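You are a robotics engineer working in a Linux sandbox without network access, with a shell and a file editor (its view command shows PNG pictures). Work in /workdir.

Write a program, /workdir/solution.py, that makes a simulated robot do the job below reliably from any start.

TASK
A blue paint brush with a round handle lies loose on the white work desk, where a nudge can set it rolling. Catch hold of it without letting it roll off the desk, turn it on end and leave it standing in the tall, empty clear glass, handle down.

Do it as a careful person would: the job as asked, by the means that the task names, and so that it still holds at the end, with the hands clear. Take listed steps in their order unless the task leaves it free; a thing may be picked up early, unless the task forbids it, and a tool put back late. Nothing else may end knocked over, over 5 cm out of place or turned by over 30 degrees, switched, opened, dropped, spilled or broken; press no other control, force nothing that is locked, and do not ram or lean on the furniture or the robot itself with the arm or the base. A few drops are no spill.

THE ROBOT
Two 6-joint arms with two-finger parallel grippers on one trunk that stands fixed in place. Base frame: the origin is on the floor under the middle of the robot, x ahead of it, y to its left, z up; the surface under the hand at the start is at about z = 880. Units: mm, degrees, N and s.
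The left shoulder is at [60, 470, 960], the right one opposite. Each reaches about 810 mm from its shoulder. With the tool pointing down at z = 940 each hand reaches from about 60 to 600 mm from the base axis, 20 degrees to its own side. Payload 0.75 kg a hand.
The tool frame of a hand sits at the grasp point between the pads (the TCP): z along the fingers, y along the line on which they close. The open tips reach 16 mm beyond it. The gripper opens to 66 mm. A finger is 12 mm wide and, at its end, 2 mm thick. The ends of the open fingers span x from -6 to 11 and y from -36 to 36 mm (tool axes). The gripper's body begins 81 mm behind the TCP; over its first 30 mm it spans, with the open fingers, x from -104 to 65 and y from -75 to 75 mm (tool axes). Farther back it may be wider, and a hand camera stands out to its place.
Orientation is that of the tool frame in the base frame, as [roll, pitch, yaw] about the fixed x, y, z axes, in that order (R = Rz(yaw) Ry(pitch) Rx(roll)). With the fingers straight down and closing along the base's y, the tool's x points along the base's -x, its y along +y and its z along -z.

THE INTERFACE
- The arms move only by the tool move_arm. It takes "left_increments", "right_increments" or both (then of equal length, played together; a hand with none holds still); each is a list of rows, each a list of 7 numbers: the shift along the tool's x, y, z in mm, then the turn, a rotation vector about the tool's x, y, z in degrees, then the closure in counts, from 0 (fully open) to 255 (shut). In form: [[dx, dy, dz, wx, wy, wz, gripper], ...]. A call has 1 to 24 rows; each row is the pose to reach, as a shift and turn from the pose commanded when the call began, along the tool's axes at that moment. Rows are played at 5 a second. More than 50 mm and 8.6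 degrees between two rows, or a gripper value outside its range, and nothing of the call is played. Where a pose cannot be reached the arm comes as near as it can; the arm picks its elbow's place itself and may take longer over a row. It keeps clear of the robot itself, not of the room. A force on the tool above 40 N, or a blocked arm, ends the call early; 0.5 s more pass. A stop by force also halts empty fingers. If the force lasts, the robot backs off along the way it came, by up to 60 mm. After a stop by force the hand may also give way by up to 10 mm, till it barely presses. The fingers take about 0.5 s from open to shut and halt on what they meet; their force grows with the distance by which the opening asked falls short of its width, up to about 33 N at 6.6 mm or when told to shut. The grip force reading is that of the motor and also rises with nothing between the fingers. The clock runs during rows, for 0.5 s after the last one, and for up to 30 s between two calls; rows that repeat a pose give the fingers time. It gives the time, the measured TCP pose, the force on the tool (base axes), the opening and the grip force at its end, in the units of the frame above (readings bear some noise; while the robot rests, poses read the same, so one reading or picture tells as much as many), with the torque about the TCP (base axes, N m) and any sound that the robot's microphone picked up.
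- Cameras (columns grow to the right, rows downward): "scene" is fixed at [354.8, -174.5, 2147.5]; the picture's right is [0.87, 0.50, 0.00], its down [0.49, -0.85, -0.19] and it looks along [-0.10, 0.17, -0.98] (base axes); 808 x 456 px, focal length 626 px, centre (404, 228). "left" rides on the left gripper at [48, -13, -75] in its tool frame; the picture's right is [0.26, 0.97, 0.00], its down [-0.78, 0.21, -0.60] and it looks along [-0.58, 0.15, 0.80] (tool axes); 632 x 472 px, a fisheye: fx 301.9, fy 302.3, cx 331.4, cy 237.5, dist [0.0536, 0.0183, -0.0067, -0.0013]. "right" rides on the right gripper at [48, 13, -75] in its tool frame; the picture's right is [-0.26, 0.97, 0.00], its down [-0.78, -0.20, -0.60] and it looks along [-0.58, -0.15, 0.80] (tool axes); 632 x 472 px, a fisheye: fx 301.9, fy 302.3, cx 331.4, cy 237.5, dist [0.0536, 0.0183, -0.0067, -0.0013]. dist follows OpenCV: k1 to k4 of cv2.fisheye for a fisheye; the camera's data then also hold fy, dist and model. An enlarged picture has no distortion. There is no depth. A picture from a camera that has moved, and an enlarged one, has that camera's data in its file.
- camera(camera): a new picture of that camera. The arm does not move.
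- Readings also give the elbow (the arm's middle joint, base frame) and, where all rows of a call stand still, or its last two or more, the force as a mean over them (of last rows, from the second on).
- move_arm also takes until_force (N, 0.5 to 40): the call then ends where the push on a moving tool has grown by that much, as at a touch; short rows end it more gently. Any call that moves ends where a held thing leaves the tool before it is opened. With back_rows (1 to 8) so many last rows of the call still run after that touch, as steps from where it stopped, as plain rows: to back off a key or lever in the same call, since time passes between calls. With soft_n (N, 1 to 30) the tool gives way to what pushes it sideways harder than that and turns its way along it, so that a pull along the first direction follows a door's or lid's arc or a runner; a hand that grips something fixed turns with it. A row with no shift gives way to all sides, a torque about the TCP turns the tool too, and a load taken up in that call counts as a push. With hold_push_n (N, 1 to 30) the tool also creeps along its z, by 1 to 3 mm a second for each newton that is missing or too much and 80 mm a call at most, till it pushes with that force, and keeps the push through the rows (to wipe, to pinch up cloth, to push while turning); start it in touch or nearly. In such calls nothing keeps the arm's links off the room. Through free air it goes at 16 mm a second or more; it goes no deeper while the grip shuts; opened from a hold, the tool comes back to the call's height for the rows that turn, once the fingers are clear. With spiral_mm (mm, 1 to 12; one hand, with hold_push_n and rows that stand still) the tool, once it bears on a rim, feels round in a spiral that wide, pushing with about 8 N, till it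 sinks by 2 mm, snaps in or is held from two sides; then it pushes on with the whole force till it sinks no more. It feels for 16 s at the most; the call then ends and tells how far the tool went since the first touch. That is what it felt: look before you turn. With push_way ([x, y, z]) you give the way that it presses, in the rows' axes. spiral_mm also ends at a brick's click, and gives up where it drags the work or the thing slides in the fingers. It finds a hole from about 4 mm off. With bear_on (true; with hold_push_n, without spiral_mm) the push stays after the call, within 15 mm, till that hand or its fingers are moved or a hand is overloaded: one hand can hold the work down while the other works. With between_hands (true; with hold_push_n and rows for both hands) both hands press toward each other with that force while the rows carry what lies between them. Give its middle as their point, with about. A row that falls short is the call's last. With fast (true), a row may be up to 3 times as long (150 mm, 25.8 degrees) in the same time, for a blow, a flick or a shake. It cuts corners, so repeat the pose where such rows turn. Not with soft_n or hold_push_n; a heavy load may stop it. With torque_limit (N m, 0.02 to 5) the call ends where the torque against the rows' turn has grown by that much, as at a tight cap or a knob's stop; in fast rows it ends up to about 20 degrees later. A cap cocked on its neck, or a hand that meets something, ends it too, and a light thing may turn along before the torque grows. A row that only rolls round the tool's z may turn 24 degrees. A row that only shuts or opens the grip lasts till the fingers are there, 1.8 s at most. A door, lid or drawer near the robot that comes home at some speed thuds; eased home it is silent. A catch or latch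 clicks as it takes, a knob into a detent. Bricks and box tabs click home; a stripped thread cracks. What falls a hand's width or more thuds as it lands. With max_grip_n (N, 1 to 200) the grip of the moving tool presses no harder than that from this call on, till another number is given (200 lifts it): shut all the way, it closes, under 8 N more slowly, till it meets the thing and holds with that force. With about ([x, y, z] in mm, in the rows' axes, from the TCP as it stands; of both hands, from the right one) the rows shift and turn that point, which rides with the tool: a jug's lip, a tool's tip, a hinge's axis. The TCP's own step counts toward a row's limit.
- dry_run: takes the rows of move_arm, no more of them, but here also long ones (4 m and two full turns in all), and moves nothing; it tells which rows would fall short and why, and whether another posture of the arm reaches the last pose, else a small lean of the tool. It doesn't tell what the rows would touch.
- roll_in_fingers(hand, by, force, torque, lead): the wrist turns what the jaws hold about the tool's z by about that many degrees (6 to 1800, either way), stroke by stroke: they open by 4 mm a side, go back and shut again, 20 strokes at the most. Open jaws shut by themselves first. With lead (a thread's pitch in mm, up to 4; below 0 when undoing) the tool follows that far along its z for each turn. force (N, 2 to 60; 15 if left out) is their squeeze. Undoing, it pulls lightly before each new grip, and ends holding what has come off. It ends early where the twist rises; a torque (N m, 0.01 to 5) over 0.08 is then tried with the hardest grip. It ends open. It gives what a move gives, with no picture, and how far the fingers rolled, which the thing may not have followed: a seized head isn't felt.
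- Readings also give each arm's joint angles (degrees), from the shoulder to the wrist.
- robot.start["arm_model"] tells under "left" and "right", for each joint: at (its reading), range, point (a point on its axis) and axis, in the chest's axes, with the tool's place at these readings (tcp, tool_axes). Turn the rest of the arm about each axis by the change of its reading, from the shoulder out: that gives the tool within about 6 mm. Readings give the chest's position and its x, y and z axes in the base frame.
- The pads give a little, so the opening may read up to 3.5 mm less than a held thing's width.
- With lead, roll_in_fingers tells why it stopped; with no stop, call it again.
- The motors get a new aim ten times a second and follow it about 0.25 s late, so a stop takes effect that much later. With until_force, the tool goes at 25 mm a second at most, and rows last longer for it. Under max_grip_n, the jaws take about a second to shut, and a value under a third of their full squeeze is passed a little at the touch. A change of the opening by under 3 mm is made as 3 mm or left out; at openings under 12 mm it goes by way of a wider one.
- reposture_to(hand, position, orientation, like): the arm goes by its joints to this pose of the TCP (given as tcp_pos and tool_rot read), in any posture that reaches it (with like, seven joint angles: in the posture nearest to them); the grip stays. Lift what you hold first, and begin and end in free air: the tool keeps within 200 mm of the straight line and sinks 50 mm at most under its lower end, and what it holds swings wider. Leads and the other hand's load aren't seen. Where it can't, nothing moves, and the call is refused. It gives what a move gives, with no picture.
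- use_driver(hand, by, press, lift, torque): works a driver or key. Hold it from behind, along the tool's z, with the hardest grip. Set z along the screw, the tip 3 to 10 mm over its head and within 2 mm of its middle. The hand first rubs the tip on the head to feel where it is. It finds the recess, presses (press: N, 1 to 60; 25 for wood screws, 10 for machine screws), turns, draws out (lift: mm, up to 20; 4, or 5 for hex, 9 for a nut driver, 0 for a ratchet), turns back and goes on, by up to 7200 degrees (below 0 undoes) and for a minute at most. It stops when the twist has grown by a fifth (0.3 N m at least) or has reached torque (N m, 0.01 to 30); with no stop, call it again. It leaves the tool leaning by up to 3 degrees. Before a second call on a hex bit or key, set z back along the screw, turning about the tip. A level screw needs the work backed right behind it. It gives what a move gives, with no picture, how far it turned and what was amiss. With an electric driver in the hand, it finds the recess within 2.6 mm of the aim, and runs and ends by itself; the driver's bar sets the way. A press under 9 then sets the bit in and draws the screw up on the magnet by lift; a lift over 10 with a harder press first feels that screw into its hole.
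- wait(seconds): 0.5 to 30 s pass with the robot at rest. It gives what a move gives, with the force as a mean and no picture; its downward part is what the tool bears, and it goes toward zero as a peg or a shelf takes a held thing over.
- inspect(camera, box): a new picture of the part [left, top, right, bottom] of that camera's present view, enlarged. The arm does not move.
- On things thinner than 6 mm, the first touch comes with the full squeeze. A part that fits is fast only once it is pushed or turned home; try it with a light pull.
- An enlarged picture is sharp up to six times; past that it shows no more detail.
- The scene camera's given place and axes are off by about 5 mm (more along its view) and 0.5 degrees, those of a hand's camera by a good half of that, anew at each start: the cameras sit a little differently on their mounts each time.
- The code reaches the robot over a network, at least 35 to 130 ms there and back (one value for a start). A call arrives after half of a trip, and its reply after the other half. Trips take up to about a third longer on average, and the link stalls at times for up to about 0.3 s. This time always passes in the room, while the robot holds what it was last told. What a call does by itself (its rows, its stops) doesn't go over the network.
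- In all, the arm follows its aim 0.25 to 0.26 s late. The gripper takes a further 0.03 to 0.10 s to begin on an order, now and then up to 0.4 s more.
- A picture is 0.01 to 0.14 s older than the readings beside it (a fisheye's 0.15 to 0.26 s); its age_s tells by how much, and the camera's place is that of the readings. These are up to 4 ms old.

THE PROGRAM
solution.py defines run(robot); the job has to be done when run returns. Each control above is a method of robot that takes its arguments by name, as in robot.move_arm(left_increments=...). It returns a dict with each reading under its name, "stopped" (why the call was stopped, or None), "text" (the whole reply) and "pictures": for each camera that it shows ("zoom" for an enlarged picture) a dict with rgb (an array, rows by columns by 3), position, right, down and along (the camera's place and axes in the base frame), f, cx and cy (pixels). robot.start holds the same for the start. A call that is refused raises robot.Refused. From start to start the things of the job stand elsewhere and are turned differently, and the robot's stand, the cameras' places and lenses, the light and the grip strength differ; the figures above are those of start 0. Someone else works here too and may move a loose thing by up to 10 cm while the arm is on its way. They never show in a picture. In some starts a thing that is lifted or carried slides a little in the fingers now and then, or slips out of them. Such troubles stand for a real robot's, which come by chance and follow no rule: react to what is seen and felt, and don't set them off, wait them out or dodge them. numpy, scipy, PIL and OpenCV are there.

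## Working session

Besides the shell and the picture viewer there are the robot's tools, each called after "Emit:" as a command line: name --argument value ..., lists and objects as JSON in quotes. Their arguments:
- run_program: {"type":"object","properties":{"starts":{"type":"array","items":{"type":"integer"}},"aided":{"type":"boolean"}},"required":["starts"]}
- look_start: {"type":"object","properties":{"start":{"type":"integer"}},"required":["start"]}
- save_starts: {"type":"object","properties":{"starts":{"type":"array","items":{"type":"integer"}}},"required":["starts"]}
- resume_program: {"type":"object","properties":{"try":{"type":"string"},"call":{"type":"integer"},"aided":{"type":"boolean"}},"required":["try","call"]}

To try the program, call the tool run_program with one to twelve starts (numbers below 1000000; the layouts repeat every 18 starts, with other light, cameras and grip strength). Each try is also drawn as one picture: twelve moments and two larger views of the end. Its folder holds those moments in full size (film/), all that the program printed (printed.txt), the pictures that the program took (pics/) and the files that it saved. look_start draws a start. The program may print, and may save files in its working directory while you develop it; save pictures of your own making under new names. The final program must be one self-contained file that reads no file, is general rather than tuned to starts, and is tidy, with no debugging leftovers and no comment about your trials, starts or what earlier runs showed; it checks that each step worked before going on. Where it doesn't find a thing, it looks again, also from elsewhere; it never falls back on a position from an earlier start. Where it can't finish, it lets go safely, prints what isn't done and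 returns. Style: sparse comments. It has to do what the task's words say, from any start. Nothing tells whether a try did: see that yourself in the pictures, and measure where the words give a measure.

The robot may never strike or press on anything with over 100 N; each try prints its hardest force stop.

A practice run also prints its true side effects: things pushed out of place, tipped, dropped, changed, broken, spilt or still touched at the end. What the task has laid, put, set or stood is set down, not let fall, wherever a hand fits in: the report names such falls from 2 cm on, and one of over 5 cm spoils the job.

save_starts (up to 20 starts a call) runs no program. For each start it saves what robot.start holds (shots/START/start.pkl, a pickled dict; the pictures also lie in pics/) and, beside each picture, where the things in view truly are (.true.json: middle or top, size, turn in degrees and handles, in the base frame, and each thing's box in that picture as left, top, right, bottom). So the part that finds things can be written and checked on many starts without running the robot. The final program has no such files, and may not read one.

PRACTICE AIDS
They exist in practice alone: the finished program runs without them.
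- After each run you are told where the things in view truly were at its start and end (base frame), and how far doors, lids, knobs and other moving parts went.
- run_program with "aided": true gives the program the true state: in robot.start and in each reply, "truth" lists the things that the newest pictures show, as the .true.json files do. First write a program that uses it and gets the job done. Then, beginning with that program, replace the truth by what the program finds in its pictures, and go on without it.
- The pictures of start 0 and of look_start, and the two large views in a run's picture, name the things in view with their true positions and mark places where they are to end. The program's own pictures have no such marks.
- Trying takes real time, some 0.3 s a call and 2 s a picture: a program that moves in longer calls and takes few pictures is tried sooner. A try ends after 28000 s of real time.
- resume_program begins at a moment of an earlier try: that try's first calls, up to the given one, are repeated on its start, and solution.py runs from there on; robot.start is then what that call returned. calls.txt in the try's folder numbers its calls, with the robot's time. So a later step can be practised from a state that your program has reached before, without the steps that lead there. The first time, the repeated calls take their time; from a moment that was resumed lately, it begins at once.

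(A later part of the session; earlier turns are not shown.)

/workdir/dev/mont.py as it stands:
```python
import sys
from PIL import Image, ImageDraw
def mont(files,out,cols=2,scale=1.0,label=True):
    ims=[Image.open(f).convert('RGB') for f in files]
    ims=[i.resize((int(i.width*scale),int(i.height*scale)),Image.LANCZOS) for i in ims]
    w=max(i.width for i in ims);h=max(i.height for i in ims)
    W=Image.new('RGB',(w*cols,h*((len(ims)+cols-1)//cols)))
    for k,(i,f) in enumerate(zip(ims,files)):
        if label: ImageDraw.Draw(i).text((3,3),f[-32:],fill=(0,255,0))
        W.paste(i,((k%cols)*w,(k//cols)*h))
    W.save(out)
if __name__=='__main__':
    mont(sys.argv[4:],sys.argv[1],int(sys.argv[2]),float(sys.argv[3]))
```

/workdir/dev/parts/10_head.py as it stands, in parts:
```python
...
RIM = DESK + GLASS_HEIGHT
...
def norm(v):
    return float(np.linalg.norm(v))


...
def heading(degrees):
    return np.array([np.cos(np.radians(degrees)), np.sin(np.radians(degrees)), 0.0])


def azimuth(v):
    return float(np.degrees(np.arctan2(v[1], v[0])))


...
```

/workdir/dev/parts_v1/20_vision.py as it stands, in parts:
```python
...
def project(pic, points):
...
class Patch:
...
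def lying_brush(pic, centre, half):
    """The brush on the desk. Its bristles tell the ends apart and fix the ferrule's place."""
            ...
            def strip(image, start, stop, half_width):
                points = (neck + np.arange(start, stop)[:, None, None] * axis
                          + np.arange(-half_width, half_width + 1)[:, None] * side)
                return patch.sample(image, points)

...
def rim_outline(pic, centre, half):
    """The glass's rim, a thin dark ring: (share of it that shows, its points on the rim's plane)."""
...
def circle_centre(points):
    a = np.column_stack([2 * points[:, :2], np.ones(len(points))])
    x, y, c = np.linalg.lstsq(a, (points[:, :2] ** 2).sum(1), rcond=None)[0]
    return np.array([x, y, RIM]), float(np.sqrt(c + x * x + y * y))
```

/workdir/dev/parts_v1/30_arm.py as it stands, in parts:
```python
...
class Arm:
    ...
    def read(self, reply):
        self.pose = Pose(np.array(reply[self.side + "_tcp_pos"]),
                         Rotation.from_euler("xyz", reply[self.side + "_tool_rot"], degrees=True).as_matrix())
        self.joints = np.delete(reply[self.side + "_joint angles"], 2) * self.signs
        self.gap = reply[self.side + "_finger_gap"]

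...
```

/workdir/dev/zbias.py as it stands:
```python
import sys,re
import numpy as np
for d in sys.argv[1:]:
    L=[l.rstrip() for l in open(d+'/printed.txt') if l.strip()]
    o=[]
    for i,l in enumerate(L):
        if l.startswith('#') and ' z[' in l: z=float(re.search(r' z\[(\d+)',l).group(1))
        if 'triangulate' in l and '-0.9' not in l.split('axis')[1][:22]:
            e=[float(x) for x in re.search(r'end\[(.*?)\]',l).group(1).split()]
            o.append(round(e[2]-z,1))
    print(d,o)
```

```bash
cd /workdir; grep -v '^ *$\|rim_out\|upright\|insp\|move r\| came ' runs/010_start17/printed.txt | sed 's/STOP stopped in row \([0-9]*\).*the c/STOP\1/; s/G\[.*//' | cut -c1-170 | head -75; grep -v '^ *$\|rim_out\|upright\|insp\|move r\| came ' runs/010_start7/printed.txt | sed 's/STOP stopped in row \([0-9]*\).*the c/STOP\1/; s/G\[.*//' | cut -c1-170 | sed -n 4,28p
```

```text
#2 6.6 move l n15 d[-12.7 295.3 -56.3] p[ 281.8  410.  1138.1] f[12.5 -4.6  8.7] gap66.0 gf0.0 B[385, 129, 885] y-171 t0 z[880, 890] 
     lying_brush end[490.3 151.7 884.5] mid[379.1 134.9 884.5] axis[-0.99, -0.15, 0.0] az-171
     plan_grasp ('left', (176.0, 1, 18, 0, True))
#7 13.8 move l n24 d[-106.7 -250.9  109.6] p[ 315.3  144.5 1031.3] f[-7.4 13.9 -5.4] gap38.0 gf0.0 B[385, 129, 885] y-171 t0 z[880, 890] 
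#8 14.8 move l n2 d[-10.5  11.2   3.1] p[ 309.8  130.6 1025.6] f[-8.7 15.  -5.5] gap38.0 gf0.0 B[385, 129, 885] y-171 t0 z[880, 890] 
     lying_brush end[483.9 168.5 884.5] mid[374.9 140.6 884.5] axis[-0.97, -0.25, 0.0] az-166
#10 16.8 move l n6 d[-24.    7.7  69.4] p[313.1 119.5 959.4] f[ 2.1 -2.4  7. ] gap38.0 gf0.2 B[385, 129, 885] y-171 t0 z[880, 890] 
     lying_brush end[489.6 175.3 884.5] mid[381.  146.  884.5] axis[-0.97, -0.26, 0.0] az-165
#12 18.6 move l n5 d[-10.2  -8.8  45.3] p[314.7 125.6 911.9] f[ 0.6 -3.3  6.3] gap38.0 gf0.0 B[385, 129, 885] y-171 t0 z[880, 890] 
     lying_brush end[494.2 180.7 884.5] mid[386.1 149.5 884.5] axis[-0.96, -0.28, 0.0] az-164
#14 19.9 move l n3 d[ 7.6 -3.4  1.2] p[321.3 130.8 911.3] f[-1.8  1.2  2.5] gap38.0 gf0.0 B[385, 129, 885] y-171 t0 z[880, 890] 
     lying_brush end[494.3 179.9 884.5] mid[386.3 148.5 884.5] axis[-0.96, -0.28, 0.0] az-164
#16 21.4 move l n11 d[-8.6  1.3 25.8] p[321.2 131.3 908.7] f[ 3.9 -7.9  0.1] gap38.0 gf0.0 STOP3 B[385, 129, 885] y-171 t0 z[880, 890] 
#17 22.7 move l n10 d[-7.8  1.9 23.4] p[320.9 132.7 908.7] f[-0.1  0.8 -1.4] gap38.0 gf0.1 STOP3 B[385, 129, 885] y-171 t0 z[880, 890] 
#18 23.9 move l n10 d[-7.9  3.5 23.3] p[321.2 131.9 908.4] f[ 0.7 -2.9 -0.8] gap38.0 gf0.0 STOP3 B[385, 129, 885] y-171 t0 z[880, 890] 
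#19 25.2 move l n10 d[-7.9  2.5 23. ] p[321.1 131.9 908. ] f[0.5 0.5 0.2] gap38.0 gf0.2 STOP3 B[385, 129, 885] y-171 t0 z[880, 890] 
Taking a fresh look: something is in the fingertips' way.
#20 26.4 move l n3 d[  9.2  -0.2 -28.5] p[318.7 136.1 925.3] f[ -0.3   0.6 -10. ] gap38.0 gf0.0 B[385, 129, 885] y-171 t0 z[880, 890] 
#21 31.9 move l n24 d[ 104.8 -263.3 -168.6] p[ 296.3  397.7 1131. ] f[ 7.7 -3.4  1.6] gap38.0 gf0.0 B[385, 129, 885] y-171 t0 z[880, 890] 
#22 33.1 move l n3 d[ 20.7   6.6 -12.2] p[ 280.2  413.1 1143.3] f[ 8.4 -2.1  1.9] gap38.0 gf0.0 B[385, 129, 885] y-171 t0 z[880, 890] 
     lying_brush end[490.3 151.7 884.5] mid[379.1 134.9 884.5] axis[-0.99, -0.15, 0.0] az-171
     plan_grasp ('left', (176.0, 1, 18, 0, True))
#25 39.5 move l n24 d[-108.  -251.6  118.5] p[ 316.8  143.5 1037. ] f[-7.9 14.4 -6. ] gap38.0 gf0.2 B[385, 129, 885] y-171 t0 z[880, 890] 
#26 40.5 move l n2 d[-10.9  11.4   3.2] p[ 311.6  129.1 1030.8] f[-7.4 14.6 -5.5] gap38.0 gf0.0 B[385, 129, 885] y-171 t0 z[880, 890] 
     lying_brush end[483.4 167.7 884.5] mid[374.3 140.1 884.5] axis[-0.97, -0.24, 0.0] az-166
#28 42.7 move l n7 d[-28.9   5.4  73.3] p[310.5 119.  957.9] f[0.3 2.  5.1] gap38.0 gf0.0 B[385, 129, 885] y-171 t0 z[880, 890] 
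     lying_brush end[489.6 175.6 884.5] mid[381.  146.4 884.5] axis[-0.97, -0.26, 0.0] az-165
#30 44.5 move l n5 d[-6.8 -9.  44.8] p[314.3 127.6 913.4] f[ 0.5 -3.8  7. ] gap38.0 gf0.1 B[385, 129, 885] y-171 t0 z[880, 890] 
     lying_brush end[494.4 180.7 884.5] mid[386.3 149.5 884.5] axis[-0.96, -0.28, 0.0] az-164
#32 45.7 move l n2 d[ 7.2 -1.3  2.7] p[318.9 133.7 908.1] f[-9.  14.3 -1.5] gap38.0 gf0.0 B[385, 129, 885] y-171 t0 z[880, 890] 
     lying_brush end[494.6 181.  884.5] mid[386.7 149.1 884.5] axis[-0.96, -0.28, 0.0] az-164
#34 46.8 move l n2 d[ 3.3  4.4 -4.2] p[322.3 129.9 912. ] f[-5.8  9.4  0.4] gap38.0 gf0.1 B[385, 129, 885] y-171 t0 z[880, 890] 
     lying_brush end[494.5 180.3 884.5] mid[386.5 148.8 884.5] axis[-0.96, -0.28, 0.0] az-164
#36 48.4 move l n11 d[-9.4 -0.1 26.3] p[322.7 129.4 910.1] f[-4.   6.5 -3. ] gap38.0 gf0.1 STOP4 B[385, 129, 885] y-171 t0 z[880, 890] 
#37 50.0 move l n10 d[-8.9 -0.7 24.5] p[324.3 128.2 910.1] f[ 0.8  0.2 -1.5] gap38.0 gf0.1 STOP4 B[385, 129, 885] y-171 t0 z[880, 890] 
#38 51.0 move l n10 d[-10.1  -2.6  24.1] p[323.9 129.5 910.1] f[-2.4  3.  -1.3] gap38.0 gf0.0 STOP2 B[385, 129, 885] y-171 t0 z[880, 890] 
#39 52.2 move l n10 d[-10.1  -1.1  24.1] p[323.9 129.3 909.6] f[-0.4  1.6 -1.6] gap38.0 gf0.0 STOP3 B[385, 129, 885] y-171 t0 z[880, 890] 
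Taking a fresh look: something is in the fingertips' way.
#40 53.5 move l n3 d[  9.3   0.1 -28.5] p[323.8 131.1 927.1] f[ -0.7   0.8 -10.6] gap38.0 gf0.1 B[385, 129, 885] y-171 t0 z[880, 890] 
#41 58.9 move l n24 d[ 103.7 -268.1 -168.7] p[ 297.7  399.1 1131.4] f[13.  -4.1  8.7] gap38.0 gf0.0 B[385, 129, 885] y-171 t0 z[880, 890] 
#42 60.1 move l n3 d[ 21.    6.5 -11.8] p[ 279.9  415.1 1143.1] f[11.  -3.9  8.4] gap38.0 gf0.0 B[385, 129, 885] y-171 t0 z[880, 890] 
     lying_brush end[490.3 151.7 884.5] mid[379.1 134.9 884.5] axis[-0.99, -0.15, 0.0] az-171
     plan_grasp ('left', (176.0, 1, 18, 0, True))
#45 66.5 move l n24 d[-107.2 -266.7  126.7] p[ 311.2  130.7 1028.9] f[-6.1 14.6 -3.6] gap38.0 gf0.0 B[385, 129, 885] y-171 t0 z[880, 890] 
     lying_brush end[483.5 167.9 884.5] mid[374.5 140.2 884.5] axis[-0.97, -0.25, 0.0] az-166
#47 68.7 move l n7 d[-27.7   7.   71.7] p[311.9 118.4 957.2] f[ 2.1 -3.   7. ] gap38.0 gf0.0 B[385, 129, 885] y-171 t0 z[880, 890] 
     lying_brush end[489.7 175.2 884.5] mid[381.1 146.  884.5] axis[-0.97, -0.26, 0.0] az-165
#49 70.7 move l n5 d[-7.9 -9.2 43.8] p[315.1 127.5 911.9] f[ 0.  -3.7  6.7] gap38.0 gf0.3 B[385, 129, 885] y-171 t0 z[880, 890] 
     lying_brush end[494.3 180.4 884.5] mid[386.2 149.2 884.5] axis[-0.96, -0.28, 0.0] az-164
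#51 72.0 move l n2 d[ 6.8 -1.3  0.9] p[320.  132.9 909.9] f[-8.5 12.  -0.3] gap38.0 gf0.1 B[385, 129, 885] y-171 t0 z[880, 890] 
     lying_brush end[494.6 181.5 884.5] mid[386.7 149.6 884.5] axis[-0.96, -0.28, 0.0] az-164
#53 73.8 move l n10 d[-6.9  3.  24.9] p[321.4 131.4 900.4] f[-0.6 -0.1 -3.6] gap38.0 gf0.1 STOP5 B[385, 129, 885] y-171 t0 z[880, 890] 
     lying_brush end[494.4 182.5 884.5] mid[386.6 150.4 884.5] axis[-0.96, -0.29, 0.0] az-163
#55 75.2 move l n2 d[0. 0. 0.] p[320.6 133.4 900.5] f[-0.9  3.3 -3.9] gap18.0 gf0.0 B[385, 129, 885] y-171 t0 z[880, 890] 
#56 76.7 move l n4 d[-1.5  0.1  4.8] p[320.8 132.3 900.9] f[ 2.4 -3.9  0.1] gap18.0 gf0.1 STOP4 B[385, 129, 885] y-171 t0 z[880, 890] 
#57 78.7 move l n6 d[0. 0. 0.] p[320.8 132.3 900.8] f[ 0.5 -1.6  0.1] gap0.0 gf15.9 B[385, 129, 885] y-171 t0 z[880, 890] 
#58 80.5 move l n5 d[0. 0. 0.] p[320.7 132.4 900.7] f[ 0.9 -1.   0.3] gap18.0 gf0.1 B[385, 129, 885] y-171 t0 z[880, 890] 
#59 82.1 move l n4 d[0. 0. 0.] p[320.7 132.5 900.7] f[ 1.1 -0.9  0.3] gap38.0 gf0.0 B[385, 129, 885] y-171 t0 z[880, 890] 
#60 84.3 move l n8 d[ 18.4  -0.9 -57.1] p[319.  135.2 947.4] f[ -0.9   0.8 -10.2] gap38.0 gf0.0 B[385, 129, 885] y-171 t0 z[880, 890] 
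Taking a fresh look: the fingers missed the brush.
#61 89.8 move l n24 d[ 100.5 -264.6 -146.3] p[ 297.5  397.6 1134.1] f[13.3 -4.   8.2] gap38.0 gf0.2 B[385, 129, 885] y-171 t0 z[880, 890] 
#62 91.0 move l n3 d[ 19.8   6.8 -10.6] p[ 282.   412.8 1144.9] f[10.3 -4.5  7.5] gap38.0 gf0.1 B[385, 129, 885] y-171 t0 z[880, 890] 
     lying_brush end[490.3 151.7 884.5] mid[379.1 134.9 884.5] axis[-0.99, -0.15, 0.0] az-171
     plan_grasp ('left', (176.0, 1, 18, 0, True))
#67 98.3 move l n24 d[-104.8 -264.8  129.1] p[ 310.8  130.5 1027.1] f[-8.  15.1 -5.3] gap38.0 gf0.1 B[385, 129, 885] y-171 t0 z[880, 890] 
     lying_brush end[484.  168.1 884.5] mid[375.  140.3 884.5] axis[-0.97, -0.25, 0.0] az-166
#69 100.5 move l n7 d[-25.6   7.   70.5] p[312.9 119.9 959.4] f[ 2.6 -2.8  7. ] gap38.0 gf0.1 B[385, 129, 885] y-171 t0 z[880, 890] 
     lying_brush end[490.  175.1 884.5] mid[381.3 146.  884.5] axis[-0.97, -0.26, 0.0] az-165
#71 102.2 move l n5 d[-9.7 -8.  45.5] p[314.1 126.5 911.1] f[-0.1 -1.4  5.9] gap38.0 gf0.1 B[385, 129, 885] y-171 t0 z[880, 890] 
     lying_brush end[494.5 180.1 884.5] mid[386.2 149.6 884.5] axis[-0.96, -0.27, 0.0] az-164
#73 103.6 move l n3 d[ 8.2 -2.9  0.6] p[321.5 130.9 910.6] f[ 2.4 -5.7  5. ] gap38.0 gf0.0 B[385, 129, 885] y-171 t0 z[880, 890] 
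     lying_brush end[494.8 180.3 884.5] mid[386.8 148.7 884.5] axis[-0.96, -0.28, 0.0] az-164
#75 105.2 move l n10 d[-8.1  1.1 25.3] p[321.5 131.2 905.4] f[ 0.2 -1.9 -2.2] gap38.0 gf0.1 STOP4 B[385, 129, 885] y-171 t0 z[880, 890] 
#76 106.3 move l n9 d[-6.5  1.5 20.3] p[320.8 133.  905.5] f[-2.3  3.3 -0.7] gap38.0 gf0.2 STOP2 B[385, 129, 885] y-171 t0 z[880, 890] 
#77 107.7 move l n9 d[-6.4  3.7 20.4] p[321.2 132.2 905.3] f[-3.6  6.  -3.1] gap38.0 gf0.1 STOP4 B[385, 129, 885] y-171 t0 z[880, 890] 
#5 11.7 move l n18 d[-176.8 -287.3  113. ] p[ 376.8   86.5 1028.1] f[-17.4  27.  -12.1] gap38.1 gf0.1 B[399, 144, 885] y-114 t0 z[880, 890] 
     lying_brush end[448.1 260.1 884.5] mid[402.6 157.2 884.5] axis[-0.4, -0.91, 0.0] az-114
#7 13.7 move l n7 d[-16.9  -5.5  74.5] p[374.2  93.3 937.1] f[ 15.  -25.3   1.6] gap38.1 gf0.1 B[399, 144, 885] y-114 t0 z[880, 890] 
     lying_brush end[450.1 256.2 884.5] mid[403.8 153.7 884.5] axis[-0.41, -0.91, 0.0] az-114
#9 15.0 move l n3 d[-8.3  2.8 22.5] p[375.8  92.6 912.7] f[ 16.1 -22.2  -0.1] gap38.1 gf0.0 B[399, 144, 885] y-114 t0 z[880, 890] 
     lying_brush end[450.3 256.  884.5] mid[403.8 153.6 884.5] axis[-0.41, -0.91, 0.0] az-114
#11 17.8 move l n11 d[-9.2  0.3 27.1] p[376.9  91.8 898.5] f[ 5.9 -9.   3.9] gap38.1 gf0.1 B[399, 144, 885] y-114 t0 z[880, 890] 
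Taking a fresh look: nothing under the fingertips.
#12 19.2 move l n4 d[ 17.5   1.3 -57.4] p[375.7  93.9 941.9] f[-0.9  2.  -9.4] gap38.1 gf0.1 B[399, 144, 885] y-114 t0 z[880, 890] 
#13 23.4 move l n18 d[ 298.2 -218.5 -108.1] p[ 281.6  414.8 1144.6] f[11.  -3.9  9. ] gap38.1 gf0.0 B[399, 144, 885] y-114 t0 z[880, 890] 
     lying_brush end[449.6 248.7 884.5] mid[404.6 145.6 884.5] axis[-0.4, -0.92, 0.0] az-114
     plan_grasp ('left', (176.0, 1, 18, 0, True))
#16 28.3 move l n17 d[-178.8 -287.5  133.4] p[ 373.9   89.1 1023.4] f[-16.   24.2 -10.4] gap38.1 gf0.1 B[399, 144, 885] y-114 t0 z[880, 890] 
     lying_brush end[448.8 259.1 884.5] mid[403.  156.3 884.5] axis[-0.41, -0.91, 0.0] az-114
#18 30.2 move l n6 d[-17.5  -0.5  69.4] p[377.7  91.3 939.3] f[ 13.8 -22.2   3.1] gap38.1 gf0.0 B[399, 144, 885] y-114 t0 z[880, 890] 
     lying_brush end[450.1 256.4 884.5] mid[403.8 153.8 884.5] axis[-0.41, -0.91, 0.0] az-114
#20 31.5 move l n3 d[-8.2 -1.4 24.9] p[376.8  92.3 914.3] f[ 13.8 -21.    1.2] gap38.1 gf0.0 B[399, 144, 885] y-114 t0 z[880, 890] 
     lying_brush end[450.6 255.5 884.5] mid[404.2 153.  884.5] axis[-0.41, -0.91, 0.0] az-114
#22 34.4 move l n12 d[-10.3   0.1  28.5] p[378.1  89.3 903.1] f[-1.1  1.5 -2.2] gap38.1 gf0.0 STOP stopped in row 11 (left hand): the force on the tool changed by as much
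     lying_brush end[451.2 254.6 884.5] mid[404.5 152.3 884.5] axis[-0.42, -0.91, 0.0] az-115
#24 35.6 move l n2 d[0. 0. 0.] p[377.9  89.6 903.1] f[ 3.6 -3.9 -0.5] gap18.0 gf0.0 B[399, 144, 885] y-114 t0 z[880, 890] 
#25 37.0 move l n4 d[-1.5 -0.1  4.8] p[377.3  90.4 902. ] f[-7.4 11.7 -3.1] gap18.0 gf0.0 STOP4 B[399, 144, 885] y-114 t0 z[880, 890] 
#26 39.1 move l n6 d[0. 0. 0.] p[377.5  90.1 902. ] f[ 2.4 -3.6  1.4] gap6.0 gf25.8 B[400, 143, 885] y-113 t2 z[880, 890] 
#27 41.5 move l n9 d[ 17.8   1.3 -57.3] p[376.8  91.2 945.8] f[-2.1  2.5 -9.8] gap6.0 gf25.5 B[399, 145, 930] y-113 t3 z[923, 937] 
     plan_views (Entry(bearing=-84.67955029901839, tilt=8), [array([ 348.5,  -61.7, 1165.4]), array([ 417.8, -153.8, 1165.4])])
```

```bash
cd /workdir; ls runs/010_start13/pics runs/010_start17/pics | head -50; python3 dev/mont.py /tmp/m.png 2 0.8 runs/010_start13/pics/*scene.png runs/010_start17/pics/00[0-9]_*.png | head
```

```text
runs/010_start13/pics:
000_left.json
000_left.png
000_right.json
000_right.png
000_scene.json
000_scene.png
004_scene.json
004_scene.png
005_zoom.json
005_zoom.png
007_left.json
007_left.png
010_left.json
010_left.png
012_left.json
012_left.png
016_scene.json
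016_scene.png
017_zoom.json
017_zoom.png

runs/010_start17/pics:
000_left.json
000_left.png
000_right.json
000_right.png
000_scene.json
000_scene.png
004_scene.json
004_scene.png
005_zoom.json
005_zoom.png
006_scene.json
006_scene.png
007_zoom.json
007_zoom.png
011_left.json
011_left.png
013_left.json
013_left.png
015_left.json
015_left.png
018_left.json
018_left.png
028_scene.json
028_scene.png
029_zoom.json
029_zoom.png
033_left.json
```

```bash
cd /workdir; cat > solution.py <<'E'
import numpy as np
from scipy.spatial.transform import Rotation
def run(robot):
    r=robot.start
    def show(r): print(r['time_s'],r['left_tcp_pos'],r['left_tool_rot'],r['left_ft_force'],r['left_finger_gap'],r['stopped'],[ (t['centre'],t['foot_top_z']) for t in r.get('truth',[]) if t['name']=='art brush'])
    r=robot.wait(seconds=0.5); show(r)
    R=Rotation.from_euler('xyz',r['left_tool_rot'],degrees=True).as_matrix()
    down=list(map(float,R.T@[0,0,-1]))
    c=255*(1-38/66)
    for i in range(3):
        r=robot.move_arm(left_increments=[[0,0,0,0,0,0,c]]*6,hold_push_n=3,push_way=down); show(r)
        print(r['text'][:700])
    c=255*(1-18/66)
    r=robot.move_arm(left_increments=[[0,0,0,0,0,0,c]]*4,hold_push_n=3,push_way=down); show(r)
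    r=robot.move_arm(left_increments=[[0,0,0,0,0,0,255]]*6,max_grip_n=25); show(r)
    up=-np.array(down)
    r=robot.move_arm(left_increments=[[*(up*k*8),0,0,0,255] for k in range(1,9)]); show(r)
    print(' '*3000)
E
```

```text
(no output)
```

Emit:
resume_program --try "010_start17" --call 15 --aided true

```text
start 17: the program ran to its end; ended at 32 s after 7 calls; force stops 0; side effects: jar of brushes art brush3 is still touched; picture: runs/011_start17/film.png
truly, at the start (base frame, mm): art brush middle [385.0, 129.0, 885.0], turned -171.0 degrees; jar of brushes top [330.0, -93.0, 894.0], turned -84.0 degrees; tall glass middle [330.0, -93.0, 955.0], turned -84.0 degrees; focal bead middle [600.0, 130.0, 891.0], turned -90.0 degrees; focal bead middle [600.0, 200.0, 891.0], turned -90.0 degrees; focal bead middle [620.0, 165.0, 891.0], turned -90.0 degrees; wet resin bezel pendant middle [620.0, 300.0, 882.0], turned -70.0 degrees
truly, at the end (base frame, mm): art brush middle [385.0, 135.0, 928.0], turned -169.0 degrees; jar of brushes top [330.0, -93.0, 894.0], turned -84.0 degrees; tall glass middle [330.0, -93.0, 955.0], turned -84.0 degrees; focal bead middle [600.0, 130.0, 891.0], turned -90.0 degrees; focal bead middle [600.0, 200.0, 891.0], turned -90.0 degrees; focal bead middle [620.0, 165.0, 891.0], turned -90.0 degrees; wet resin bezel pendant middle [620.0, 300.0, 882.0], turned -70.0 degrees; jewelry pliers middle [693.0, 116.0, 888.0], turned -70.0 degrees; cured resin bezel pendant middle [600.0, 365.0, 882.0], turned -105.0 degrees; pink pick dish middle [670.0, -40.0, 891.0], turned -90.0 degrees; badge kit middle [631.0, -435.0, 883.0], turned -90.0 degrees; badge kit middle [623.0, -500.0, 883.0], turned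 -90.0 degrees; badge kit middle [633.0, -370.0, 883.0], turned -90.0 degrees; picked heart charm middle [632.0, -200.0, 887.0], turned -84.0 degrees
```

Emit:
resume_program --try "010_start7" --call 10 --aided true

```text
start 7: the program ran to its end; ended at 27 s after 7 calls; force stops 0; side effects: jar of brushes art brush3 is still touched; picture: runs/012_start7/film.png
truly, at the start (base frame, mm): art brush middle [399.0, 144.0, 885.0], turned -114.0 degrees; jar of brushes top [492.0, -22.0, 894.0], turned -159.0 degrees; tall glass middle [492.0, -22.0, 955.0], turned -159.0 degrees; picked heart charm middle [582.0, -100.0, 887.0], turned -84.0 degrees; focal bead middle [550.0, 230.0, 891.0], turned -90.0 degrees; focal bead middle [550.0, 300.0, 891.0], turned -90.0 degrees; picked star charm middle [610.0, -100.0, 887.0], turned -90.0 degrees; cream sorting dish middle [610.0, -100.0, 891.0], turned -90.0 degrees; focal bead middle [570.0, 265.0, 891.0], turned -90.0 degrees; pink pick dish middle [620.0, 60.0, 891.0], turned -90.0 degrees; picked bear charm middle [638.0, -100.0, 887.0], turned -90.0 degrees; badge kit middle [583.0, -270.0, 883.0], turned -90.0 degrees; jewelry pliers middle [643.0, 217.0, 888.0], turned -70.0 degrees; wet resin bezel pendant middle [570.0, 400.0, 882.0], turned -70.0 degrees
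truly, at the end (base frame, mm): art brush middle [396.0, 150.0, 925.0], turned -113.0 degrees; tall glass middle [492.0, -22.0, 955.0], turned -159.0 degrees; focal bead middle [550.0, 230.0, 891.0], turned -90.0 degrees; pink pick dish middle [620.0, 60.0, 891.0], turned -90.0 degrees; focal bead middle [570.0, 265.0, 891.0], turned -90.0 degrees; focal bead middle [550.0, 300.0, 891.0], turned -90.0 degrees; picked heart charm middle [582.0, -100.0, 887.0], turned -84.0 degrees; jewelry pliers middle [643.0, 217.0, 888.0], turned -70.0 degrees; picked star charm middle [610.0, -100.0, 887.0], turned -90.0 degrees; cream sorting dish middle [610.0, -100.0, 891.0], turned -90.0 degrees; picked bear charm middle [638.0, -100.0, 887.0], turned -90.0 degrees; ordered wristlet middle [570.0, -583.0, 1021.0], turned 0.0 degrees; wet resin bezel pendant middle [570.0, 400.0, 882.0], turned -70.0 degrees; badge kit middle [573.0, -400.0, 883.0], turned -90.0 degrees; order stand middle [570.0, -530.0, 985.0], turned -90.0 degrees; badge kit middle [581.0, -335.0, 883.0], turned -90.0 degrees
```

```bash
cd /workdir; for d in runs/011_start17 runs/012_start7; do grep -v '^ *$' $d/printed.txt | grep -v '^right\|^left_[a-z]\|^chest\|^time' | cut -c1-420; done
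```

```text
21.2 [321.2, 131.3, 911.2] [-179.8, -18.0, 15.9] [-1.7, 1.7, 2.6] 38.0 None [([385.0, 129.0, 885.0], [880.0, 890.0])]
23.0 [321.8, 130.6, 903.9] [-179.9, -17.9, 15.9] [0.7, -4.7, 6.4] 38.0 None [([385.0, 129.0, 885.0], [880.0, 890.0])]
left joints allow a turn about the tool's z o
24.8 [321.6, 130.6, 897.6] [-179.8, -17.8, 16.0] [1.6, -3.6, 6.7] 38.0 None [([385.0, 129.0, 885.0], [880.0, 890.0])]
left joints allow a turn about the tool's z 
26.6 [321.9, 130.9, 891.2] [-179.9, -17.9, 16.0] [0.6, -2.2, 9.4] 37.7 None [([385.0, 129.0, 885.0], [880.0, 890.0])]
left joints allow a turn about the tool's z 
28.2 [322.0, 129.6, 890.9] [179.8, -18.2, 15.9] [0.4, -4.3, 7.5] 19.2 None [([385.0, 129.0, 885.0], [880.0, 890.0])]
30.2 [322.0, 129.5, 891.0] [179.7, -18.2, 16.0] [-0.6, -1.7, 5.4] 6.6 None [([386.0, 125.0, 885.0], [879.0, 892.0])]
32.4 [318.8, 135.4, 933.9] [-177.2, -17.4, 15.3] [-1.2, 2.1, -10.0] 6.6 None [([385.0, 135.0, 928.0], [922.0, 934.0])]
16.1 [375.6, 92.9, 912.1] [-179.9, -17.7, 65.7] [14.3, -22.1, -0.5] 38.1 None [([399.0, 144.0, 885.0], [880.0, 890.0])]
17.8 [376.0, 92.1, 906.5] [179.4, -17.2, 65.9] [9.6, -16.6, 1.8] 38.1 None [([399.0, 144.0, 885.0], [880.0, 890.0])]
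left joints allow a turn about the tool's z of
19.6 [376.3, 91.3, 899.6] [178.8, -16.8, 66.1] [7.0, -11.6, 3.8] 38.1 None [([399.0, 144.0, 885.0], [880.0, 890.0])]
left joints allow a turn about the tool's z of:
21.3 [377.2, 90.5, 898.2] [178.4, -16.6, 66.2] [5.1, -9.3, 11.2] 38.4 None [([399.0, 144.0, 885.0], [880.0, 890.0])]
left joints allow a turn about the tool's z of:
22.9 [377.7, 90.1, 897.8] [178.1, -16.6, 66.3] [6.8, -10.3, 12.2] 18.7 None [([399.0, 144.0, 885.0], [880.0, 890.0])]
25.0 [376.9, 90.2, 897.4] [178.1, -16.7, 66.4] [3.3, -7.2, 11.0] 6.5 None [([399.0, 144.0, 885.0], [880.0, 890.0])]
27.2 [374.0, 95.2, 935.7] [-179.6, -18.2, 65.9] [-2.2, 2.2, -9.0] 6.5 None [([396.0, 150.0, 925.0], [917.0, 933.0])]
```

View /workdir/runs/010_start13/pics/016_scene.png

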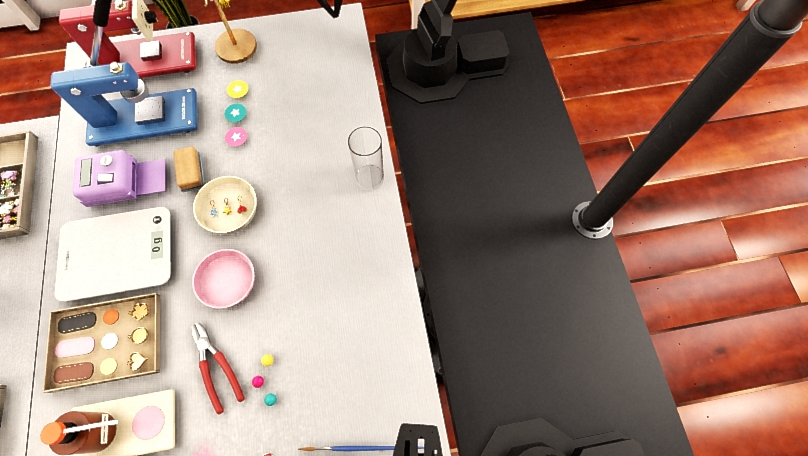

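```bash
cd /workdir; for d in runs/010_start*; do echo "$d $(grep triangulate $d/printed.txt | sed 's/.*miss \([0-9.]*\) | vs expected \(\[[^]]*\]\).*/\1\2/' | tr -s ' ' | tr '\n' ' ')"; done; python3 dev/zbias.py runs/010_start*; grep -c 'upright_rod None' runs/010*/printed.txt; grep -h rim_outline runs/010*/printed.txt | sed 's/.*(\([0-9.]*\),.*/\1/' | sort -n | uniq -c | head -30
```

```text
runs/010_start10 0.1[ 5. -16.4 5.6] 0.2[0.4 0.3 1.6] 0.2[-0.4 -0.7 0.9] 0.3[-0. -0.1 -4.8] 0.3[-1.2 -0.9 0.3] 0.1[ 5.8 26.5 1.9] 
runs/010_start11 0.6[18.2 -7.2 3. ] 0.7[-1.2 0.3 1.4] 0.5[ 0.9 1.8 -2.6] 0.7[ 0. 3.5 -7.5] 0.2[-3.3 0.4 -0.7] 0.1[ -0.2 -28.9 -1.1] 
runs/010_start12 1.1[ -6.6 19.7 -19.1] 0.6[-6.6 -1.2 -1.5] 0.2[0.9 0.4 0. ] 0.7[-1. -0.2 -0.2] 0.3[ 2. -0.5 -4. ] 0.2[ 1.1 -2.4 2.6] 0.1[-11.2 24.9 1.2] 
runs/010_start13 
runs/010_start14 0.0[-0.3 9.5 6.1] 0.1[ 1.6 0.1 -0.4] 0.1[ 1. 1.4 -1.9] 1.1[ 1. 3.8 -7.3] 0.0[ 0.4 2.1 -5.8] 0.4[-26.7 -8.4 0.5] 
runs/010_start15 0.3[ 2.1 -7.3 -4.3] 0.4[-0.1 -0.1 1.1] 0.2[-1.8 -0. 1.1] 0.4[-1. -0.4 -1.1] 0.2[-1.6 -0.7 -1.2] 0.7[-23.8 14. 0.1] 
runs/010_start17 0.5[ 5.4 -12.5 -0.2] 0.2[ 0.8 -2.1 0.5] 0.1[-1.4 0.5 -0.1] 0.3[-2.1 2.4 -3.9] 0.4[-3. -0.2 0.1] 0.0[ -9. -25.7 -2.5] 
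runs/010_start5 0.8[-6.1 1.5 9.2] 0.1[-0.1 2.7 -1.1] 0.4[-0.7 -0.6 -0.3] 0.8[ 0.7 0.9 -6.3] 0.9[-2.1 -0.9 -0.3] 0.1[-27.9 -2.7 -1. ] 
runs/010_start6 0.1[-15.5 -5.2 11.3] 0.4[-0.8 1.5 -1.1] 0.1[ 0.6 -1.1 0.6] 0.3[-0.1 -0.4 -1.5] 0.3[-0.2 -1.5 1.3] 0.1[-11.8 -23.8 -2.3] 
runs/010_start7 0.6[ 1.7 -2.8 10.8] 0.7[ 1.2 2.3 -1.3] 0.5[-0.1 0.8 -3.7] 0.6[ 0.1 1.4 -4.2] 0.7[ 0.2 0.7 -3.4] 0.1[ 21.7 -17.2 0.4] 
runs/010_start9 0.2[-7.1 1.4 7.5] 0.1[ 1.3 -0.1 -0.4] 0.5[0.9 0.1 1. ] 0.6[ 0.2 -0.3 -6.6] 0.3[-0.5 -0.4 -2.2] 0.7[ 17.3 -22.6 0.1] 
runs/010_start10 [0.4, 1.5, 2.2, -2.7, -1.0]
runs/010_start11 [1.9, 1.3, 1.6, -2.4, 0.3]
runs/010_start12 [1.0, 3.2, 3.2, 3.6, -2.6, -2.5]
runs/010_start13 []
runs/010_start14 [0.9, 0.4, 1.7, -2.5, -2.7]
runs/010_start15 [2.0, 2.0, 0.9, -1.8, -1.7]
runs/010_start17 [2.6, 1.3, 1.3, -1.5, 2.2]
runs/010_start5 [4.0, 2.1, 3.8, -0.3, 1.0]
runs/010_start6 [1.1, 0.6, 0.8, -0.6, 1.7]
runs/010_start7 [2.4, 4.1, 2.6, 0.0, -1.3]
runs/010_start9 [3.3, 1.4, 3.5, -0.6, -0.8]
runs/010_start10/printed.txt:0
runs/010_start11/printed.txt:0
runs/010_start12/printed.txt:0
runs/010_start13/printed.txt:0
runs/010_start14/printed.txt:0
runs/010_start15/printed.txt:0
runs/010_start17/printed.txt:0
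runs/010_start5/printed.txt:0
runs/010_start6/printed.txt:0
runs/010_start7/printed.txt:0
runs/010_start9/printed.txt:0
      1 0.31
      1 0.43
      1 0.44
      2 0.47
      4 0.49
      1 0.5
      1 0.51
      2 0.53
      1 0.54
      1 0.56
      1 0.58
      1 0.6
      1 0.68
      1 0.71
      2 0.72
      1 0.74
      1 0.76
      4 0.78
      3 0.79
      5 0.82
      1 0.83
      1 0.85
      4 0.86
      9 0.88
      9 0.89
      8 0.9
     13 0.92
     10 0.93
     16 0.94
     35 0.96
```

```bash
cd /workdir; cat > dev/rims.py <<'E'
import sys,re
import numpy as np
for d in sys.argv[1:]:
    L=[l.rstrip() for l in open(d+'/printed.txt') if l.strip()]
    for i,l in enumerate(L):
        if l.startswith('#'):
            last=l
            m=re.search(r'G\[(.*?)\]',l)
            if m: g=np.array([float(x) for x in m.group(1).split(',')])
        if 'rim_outline' in l:
            sh=float(re.search(r'\(([\d.]+),',l).group(1))
            m=re.search(r'array\(\[(.*?)\]\), ([\d.]+)',l)
            if not m: print(d,last[:22],sh,None); continue
            c=np.array([float(x) for x in m.group(1).split(',')])
            off=np.linalg.norm(c[:2]-g)
            if sh<0.7 or off>40: print(d[5:],last[:24],sh,c,round(float(m.group(2)),1),'off',round(off))
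E
python3 dev/rims.py runs/009_* runs/010_*
```

```text
009_start1 #33 49.5 came scene B[32 0.53 [ 313.9   36.7 1030. ] 28.3 off 8
009_start1 #34 49.5 insp scene B[32 0.51 [ 314.4   38.9 1030. ] 29.4 off 8
009_start2 #44 60.2 came scene B[38 0.65 [ 384.3 -111.2 1030. ] 30.8 off 8
009_start2 #45 60.2 insp scene B[38 0.65 [ 385.  -111.9 1030. ] 30.8 off 7
010_start12 #43 52.2 came scene B[44 0.68 [ 443.2 -139.6 1030. ] 31.0 off 5
010_start14 #4 5.1 came scene B[365, 1.0 [ 318.5   10.6 1030. ] 30.7 off 188
010_start14 #5 5.1 insp scene B[365, 1.0 [ 317.6   10.1 1030. ] 30.7 off 187
010_start17 #3 6.6 came scene B[385, 0.49 [ -66.5  -23.1 1030. ] 33.8 off 403
010_start17 #4 6.6 insp scene B[385, 0.49 [ -61.2  -22.5 1030. ] 31.8 off 398
010_start17 #5 6.6 came scene B[385, 0.49 [ 321.4  -91.2 1030. ] 31.8 off 9
010_start17 #23 33.1 came scene B[38 0.47 [ 320.9  -91.6 1030. ] 32.3 off 9
010_start17 #43 60.1 came scene B[38 0.47 [ 322.  -91. 1030.] 31.5 off 8
010_start17 #63 91.0 came scene B[38 0.49 [ -65.   -23.8 1030. ] 32.4 off 401
010_start17 #64 91.0 insp scene B[38 0.44 [ -63.8  -23.4 1030. ] 32.8 off 400
010_start17 #65 91.0 came scene B[38 0.51 [ 323.5  -90.5 1030. ] 30.7 off 7
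010_start17 #82 117.0 came scene B[3 0.5 [ 323.6  -90.5 1030. ] 30.7 off 7
010_start17 #104 149.9 came scene B[ 0.53 [ 322.9  -90.6 1030. ] 30.8 off 7
010_start17 #120 171.7 came scene B[ 0.53 [ 323.   -90.6 1030. ] 30.8 off 7
010_start17 #129 185.1 came scene B[ 0.56 [ 323.   -90.5 1030. ] 30.8 off 7
010_start17 #136 193.1 came scene B[ 0.54 [ 322.4  -90.6 1030. ] 31.2 off 8
010_start6 #34 45.7 came scene B[38 0.6 [ 382.4  -15.  1030. ] 30.4 off 2
010_start6 #35 45.7 insp scene B[38 0.58 [ 382.1  -14.2 1030. ] 31.0 off 3
010_start9 #43 58.2 came scene B[49 0.43 [ 549.8   11.4 1030. ] 25.3 off 100
010_start9 #44 58.2 insp scene B[49 0.31 [ 582.6   17.4 1030. ] 27.0 off 125
```

View /workdir/runs/010_start17/pics/004_scene.png

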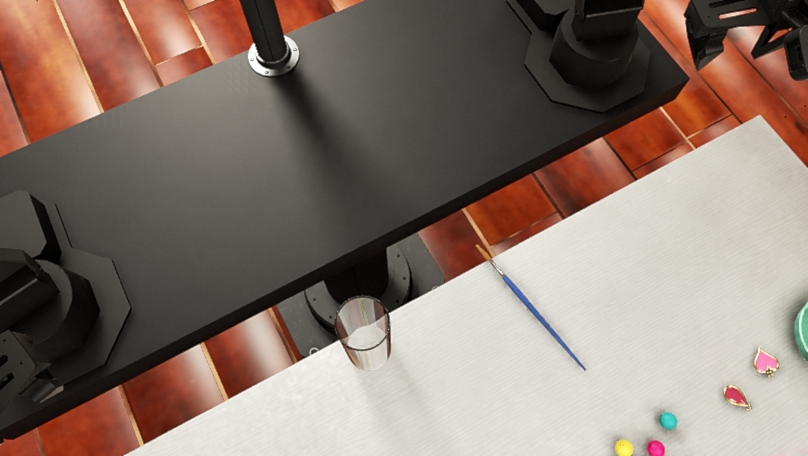

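```bash
cd /workdir; cat dev/t_vis.py; for k in 0 18 17 35 13 31; do python3 -c "
import json;d=json.load(open('shots/$k/pics/000_scene.json'));print($k,d)" | cut -c1-300; done
```

```text
import pickle,json,time,sys
exec(open('dev/parts/10_head.py').read()+open('dev/parts/20_vision.py').read())
np.set_printoptions(suppress=True,precision=1)
for k in range(36):
    S=pickle.load(open(f'shots/{k}/start.pkl','rb'));T={}
    for c in ['scene','left','right']:
        for t in json.load(open(f'shots/{k}/pics/000_{c}.true.json'))['things']: T[t['name']]=t
    b=T['art brush']; g=np.array(T['jar of brushes']['top']); u=heading(b['yaw']); neck=np.array(b['centre'])+u*54.5
    s=f'{k:2d}'
    t0=time.time()
    for c in ['scene','left']:
        r=lying_brush(S['pictures'][c],[400,50,0],500)
        s+=f' | {c} '+('none' if r is None else f'{(r.end+r.axis*167-neck)[:2]} {(azimuth(r.axis)-b["yaw"]+180)%360-180:.0f}').ljust(18)
    t1=time.time()
    for c in ['scene','right']:
        sh,pts=rim_outline(S['pictures'][c],[400,0,0],450)
        if pts is None: s+=' | rim none'
        else:
            cc,rad=circle_centre(pts); s+=f' | rim {sh:.2f} {(cc-g)[:2]} r{rad:.1f}'.ljust(34)
    print(s, f'{t1-t0:.1f} {time.time()-t1:.1f}')
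0 {'position': [354.8, -174.5, 2147.5], 'right': [0.8651, 0.5016, 0.0], 'down': [0.4922, -0.8489, -0.1926], 'along': [-0.0966, 0.1666, -0.9813], 'f': 626.4, 'cx': 404.0, 'cy': 228.0, 'age_s': 0.041}
18 {'position': [540.0, -72.3, 2133.3], 'right': [0.3174, 0.9483, 0.0], 'down': [0.9149, -0.3062, -0.2629], 'along': [-0.2493, 0.0834, -0.9648], 'f': 626.4, 'cx': 404.0, 'cy': 228.0, 'age_s': 0.04}
17 {'position': [496.6, -131.2, 1739.2], 'right': [0.4861, 0.8739, 0.0], 'down': [0.8089, -0.45, -0.3785], 'along': [-0.3307, 0.184, -0.9256], 'f': 626.4, 'cx': 404.0, 'cy': 228.0, 'age_s': 0.109}
35 {'position': [344.4, 4.8, 1780.2], 'right': [0.0635, 0.998, 0.0], 'down': [0.9911, -0.0631, -0.1168], 'along': [-0.1166, 0.0074, -0.9932], 'f': 626.4, 'cx': 404.0, 'cy': 228.0, 'age_s': 0.118}
13 {'position': [280.7, 340.0, 1814.9], 'right': [-0.9842, 0.1772, 0.0], 'down': [0.1644, 0.9135, -0.3721], 'along': [-0.0659, -0.3662, -0.9282], 'f': 487.8, 'cx': 404.0, 'cy': 228.0, 'age_s': 0.027}
31 {'position': [58.1, -185.3, 1809.7], 'right': [0.8749, -0.4843, 0.0], 'down': [-0.467, -0.8436, -0.265], 'along': [0.1284, 0.2318, -0.9642], 'f': 528.5, 'cx': 404.0, 'cy': 228.0, 'age_s': 0.035}
```

Emit:
save_starts --starts '[36,37,38,39,40,41,42,43,44,45,46,47,48,49,50,51,52,53,54,55]'

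```text
shots/36: start.pkl, pics/000_scene.true.json, pics/000_right.true.json, pics/000_left.true.json
shots/37: start.pkl, pics/000_scene.true.json, pics/000_right.true.json, pics/000_left.true.json
shots/38: start.pkl, pics/000_scene.true.json, pics/000_right.true.json, pics/000_left.true.json
shots/39: start.pkl, pics/000_scene.true.json, pics/000_right.true.json, pics/000_left.true.json
shots/40: start.pkl, pics/000_scene.true.json, pics/000_right.true.json, pics/000_left.true.json
shots/41: start.pkl, pics/000_scene.true.json, pics/000_right.true.json, pics/000_left.true.json
shots/42: start.pkl, pics/000_scene.true.json, pics/000_right.true.json, pics/000_left.true.json
shots/43: start.pkl, pics/000_scene.true.json, pics/000_right.true.json, pics/000_left.true.json
shots/44: start.pkl, pics/000_scene.true.json, pics/000_right.true.json, pics/000_left.true.json
shots/45: start.pkl, pics/000_scene.true.json, pics/000_right.true.json, pics/000_left.true.json
shots/46: start.pkl, pics/000_scene.true.json, pics/000_right.true.json, pics/000_left.true.json
shots/47: start.pkl, pics/000_scene.true.json, pics/000_right.true.json, pics/000_left.true.json
shots/48: start.pkl, pics/000_scene.true.json, pics/000_right.true.json, pics/000_left.true.json
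shots/49: start.pkl, pics/000_scene.true.json, pics/000_right.true.json, pics/000_left.true.json
shots/50: start.pkl, pics/000_scene.true.json, pics/000_right.true.json, pics/000_left.true.json
shots/51: start.pkl, pics/000_scene.true.json, pics/000_right.true.json, pics/000_left.true.json
shots/52: start.pkl, pics/000_scene.true.json, pics/000_right.true.json, pics/000_left.true.json
shots/53: start.pkl, pics/000_scene.true.json, pics/000_right.true.json, pics/000_left.true.json
shots/54: start.pkl, pics/000_scene.true.json, pics/000_right.true.json, pics/000_left.true.json
shots/55: start.pkl, pics/000_scene.true.json, pics/000_right.true.json, pics/000_left.true.json
```

Emit:
save_starts --starts '[56,57,58,59,60,61,62,63,64,65,66,67,68,69,70,71,89,107,125,143]'

```text
shots/56: start.pkl, pics/000_scene.true.json, pics/000_right.true.json, pics/000_left.true.json
shots/57: start.pkl, pics/000_scene.true.json, pics/000_right.true.json, pics/000_left.true.json
shots/58: start.pkl, pics/000_scene.true.json, pics/000_right.true.json, pics/000_left.true.json
shots/59: start.pkl, pics/000_scene.true.json, pics/000_right.true.json, pics/000_left.true.json
shots/60: start.pkl, pics/000_scene.true.json, pics/000_right.true.json, pics/000_left.true.json
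shots/61: start.pkl, pics/000_scene.true.json, pics/000_right.true.json, pics/000_left.true.json
shots/62: start.pkl, pics/000_scene.true.json, pics/000_right.true.json, pics/000_left.true.json
shots/63: start.pkl, pics/000_scene.true.json, pics/000_right.true.json, pics/000_left.true.json
shots/64: start.pkl, pics/000_scene.true.json, pics/000_right.true.json, pics/000_left.true.json
shots/65: start.pkl, pics/000_scene.true.json, pics/000_right.true.json, pics/000_left.true.json
shots/66: start.pkl, pics/000_scene.true.json, pics/000_right.true.json, pics/000_left.true.json
shots/67: start.pkl, pics/000_scene.true.json, pics/000_right.true.json, pics/000_left.true.json
shots/68: start.pkl, pics/000_scene.true.json, pics/000_right.true.json, pics/000_left.true.json
shots/69: start.pkl, pics/000_scene.true.json, pics/000_right.true.json, pics/000_left.true.json
shots/70: start.pkl, pics/000_scene.true.json, pics/000_right.true.json, pics/000_left.true.json
shots/71: start.pkl, pics/000_scene.true.json, pics/000_right.true.json, pics/000_left.true.json
shots/89: start.pkl, pics/000_scene.true.json, pics/000_right.true.json, pics/000_left.true.json
shots/107: start.pkl, pics/000_scene.true.json, pics/000_right.true.json, pics/000_left.true.json
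shots/125: start.pkl, pics/000_scene.true.json, pics/000_right.true.json, pics/000_left.true.json
shots/143: start.pkl, pics/000_scene.true.json, pics/000_right.true.json, pics/000_left.true.json
```

```bash
cd /workdir; cat > dev/t_vis2.py <<'E'
import pickle,json,time,sys,os
exec(open('dev/parts/10_head.py').read()+open('dev/parts/20_vision.py').read())
np.set_printoptions(suppress=True,precision=0)
def truth(k):
    T={}
    for kk in (k%18,k):
      for c in ['scene','left','right']:
        for t in json.load(open(f'shots/{kk}/pics/000_{c}.true.json'))['things']: T[t['name']]=t
    return T
for k in sorted(map(int,os.listdir('shots'))):
    S=pickle.load(open(f'shots/{k}/start.pkl','rb'));T=truth(k)
    b=T['art brush']; g=np.array(T['jar of brushes']['top']); g[2]=RIM; u=heading(b['yaw']); neck=np.array(b['centre'])+u*54.5
    pic=S['pictures']['scene']
    uu,vv=project(pic,np.array([g,neck-u*167,neck+u*58]))
    inv=(uu>0)&(uu<808)&(vv>0)&(vv<456)
    s=f'{k:3d} L{k%18:2d} {inv.astype(int)} {pic["f"]/norm(pic["position"]-g):.2f}px/mm'
    r=lying_brush(pic,[330,60,0],560)
    bad=False
    if r is None: s+=' brush none        '; bad=True
    else:
        e=(r.end+r.axis*167-neck)[:2]; da=(azimuth(r.axis)-b["yaw"]+180)%360-180
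        s+=f' {e} {da:.0f}'.ljust(19); bad|=norm(e)>22 or abs(da)>4
    sh,pts=rim_outline(pic,X*240,430)
    if pts is None: s+=' | rim none'; bad=True
    else:
        cc,rad=circle_centre(pts); s+=f' | rim {sh:.2f} {(cc-g)[:2]} r{rad:.1f}'; bad|= sh<0.75 or norm(cc-g)>22
    if bad: print(s)
E
python3 dev/t_vis2.py
```

```text
  9 L 9 [1 0 1] 0.59px/mm [13. 18.] -1       | rim 1.00 [-0. -1.] r31.0
 13 L13 [1 1 1] 0.52px/mm [8. 8.] -0         | rim 0.42 [11. 11.] r30.2
 17 L17 [1 1 1] 0.86px/mm [-6.  6.] -0       | rim 0.51 [-8.  2.] r31.1
 18 L 0 [1 1 1] 0.56px/mm brush none         | rim 1.00 [-10.  -1.] r31.0
 23 L 5 [1 0 1] 0.59px/mm [ 6. -7.] 0        | rim 0.53 [ 6. -4.] r31.3
 26 L 8 [1 1 1] 0.73px/mm [ 7. 10.] -0       | rim 0.61 [-1.  0.] r30.7
 31 L13 [1 1 1] 0.66px/mm [-1.  4.] 0        | rim 0.69 [-2.  3.] r30.6
 33 L15 [1 1 1] 0.73px/mm brush none         | rim 0.44 [4. 1.] r29.9
 36 L 0 [1 1 1] 0.55px/mm brush none         | rim 0.76 [-0. -3.] r30.7
 43 L 7 [1 1 1] 0.77px/mm brush none         | rim 1.00 [-1. -4.] r30.7
 51 L15 [1 1 1] 0.63px/mm [-1.  3.] -1       | rim 0.56 [-1.  6.] r27.4
 55 L 1 [1 1 1] 0.82px/mm [ 2. -4.] 0        | rim 0.64 [ 3. -5.] r31.5
 59 L 5 [1 1 1] 0.83px/mm brush none         | rim 0.76 [-3. -8.] r29.8
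 64 L10 [1 1 1] 0.55px/mm brush none         | rim 0.94 [ 3. -0.] r30.9
 67 L13 [1 1 1] 0.54px/mm brush none         | rim 0.93 [-15.   7.] r30.6
 71 L17 [1 1 1] 0.80px/mm brush none         | rim 0.76 [-1.  4.] r30.5
 89 L17 [1 1 1] 0.88px/mm [7. 6.] -1         | rim 0.42 [-398.   47.] r35.7
107 L17 [1 1 1] 0.84px/mm [ 3. -2.] -0       | rim 0.67 [ 1. -2.] r31.1
125 L17 [1 1 1] 0.85px/mm [10.  2.] 1        | rim 0.51 [10.  4.] r30.5
143 L17 [1 1 1] 0.57px/mm brush none         | rim 0.82 [5. 3.] r31.1
```

```bash
cd /workdir; python3 dev/mont.py /tmp/m.png 3 0.62 $(for k in 18 33 36 43 59 64 67 71 143 89 13 51; do echo shots/$k/pics/000_scene.png; done)
```

```text
(no output)
```

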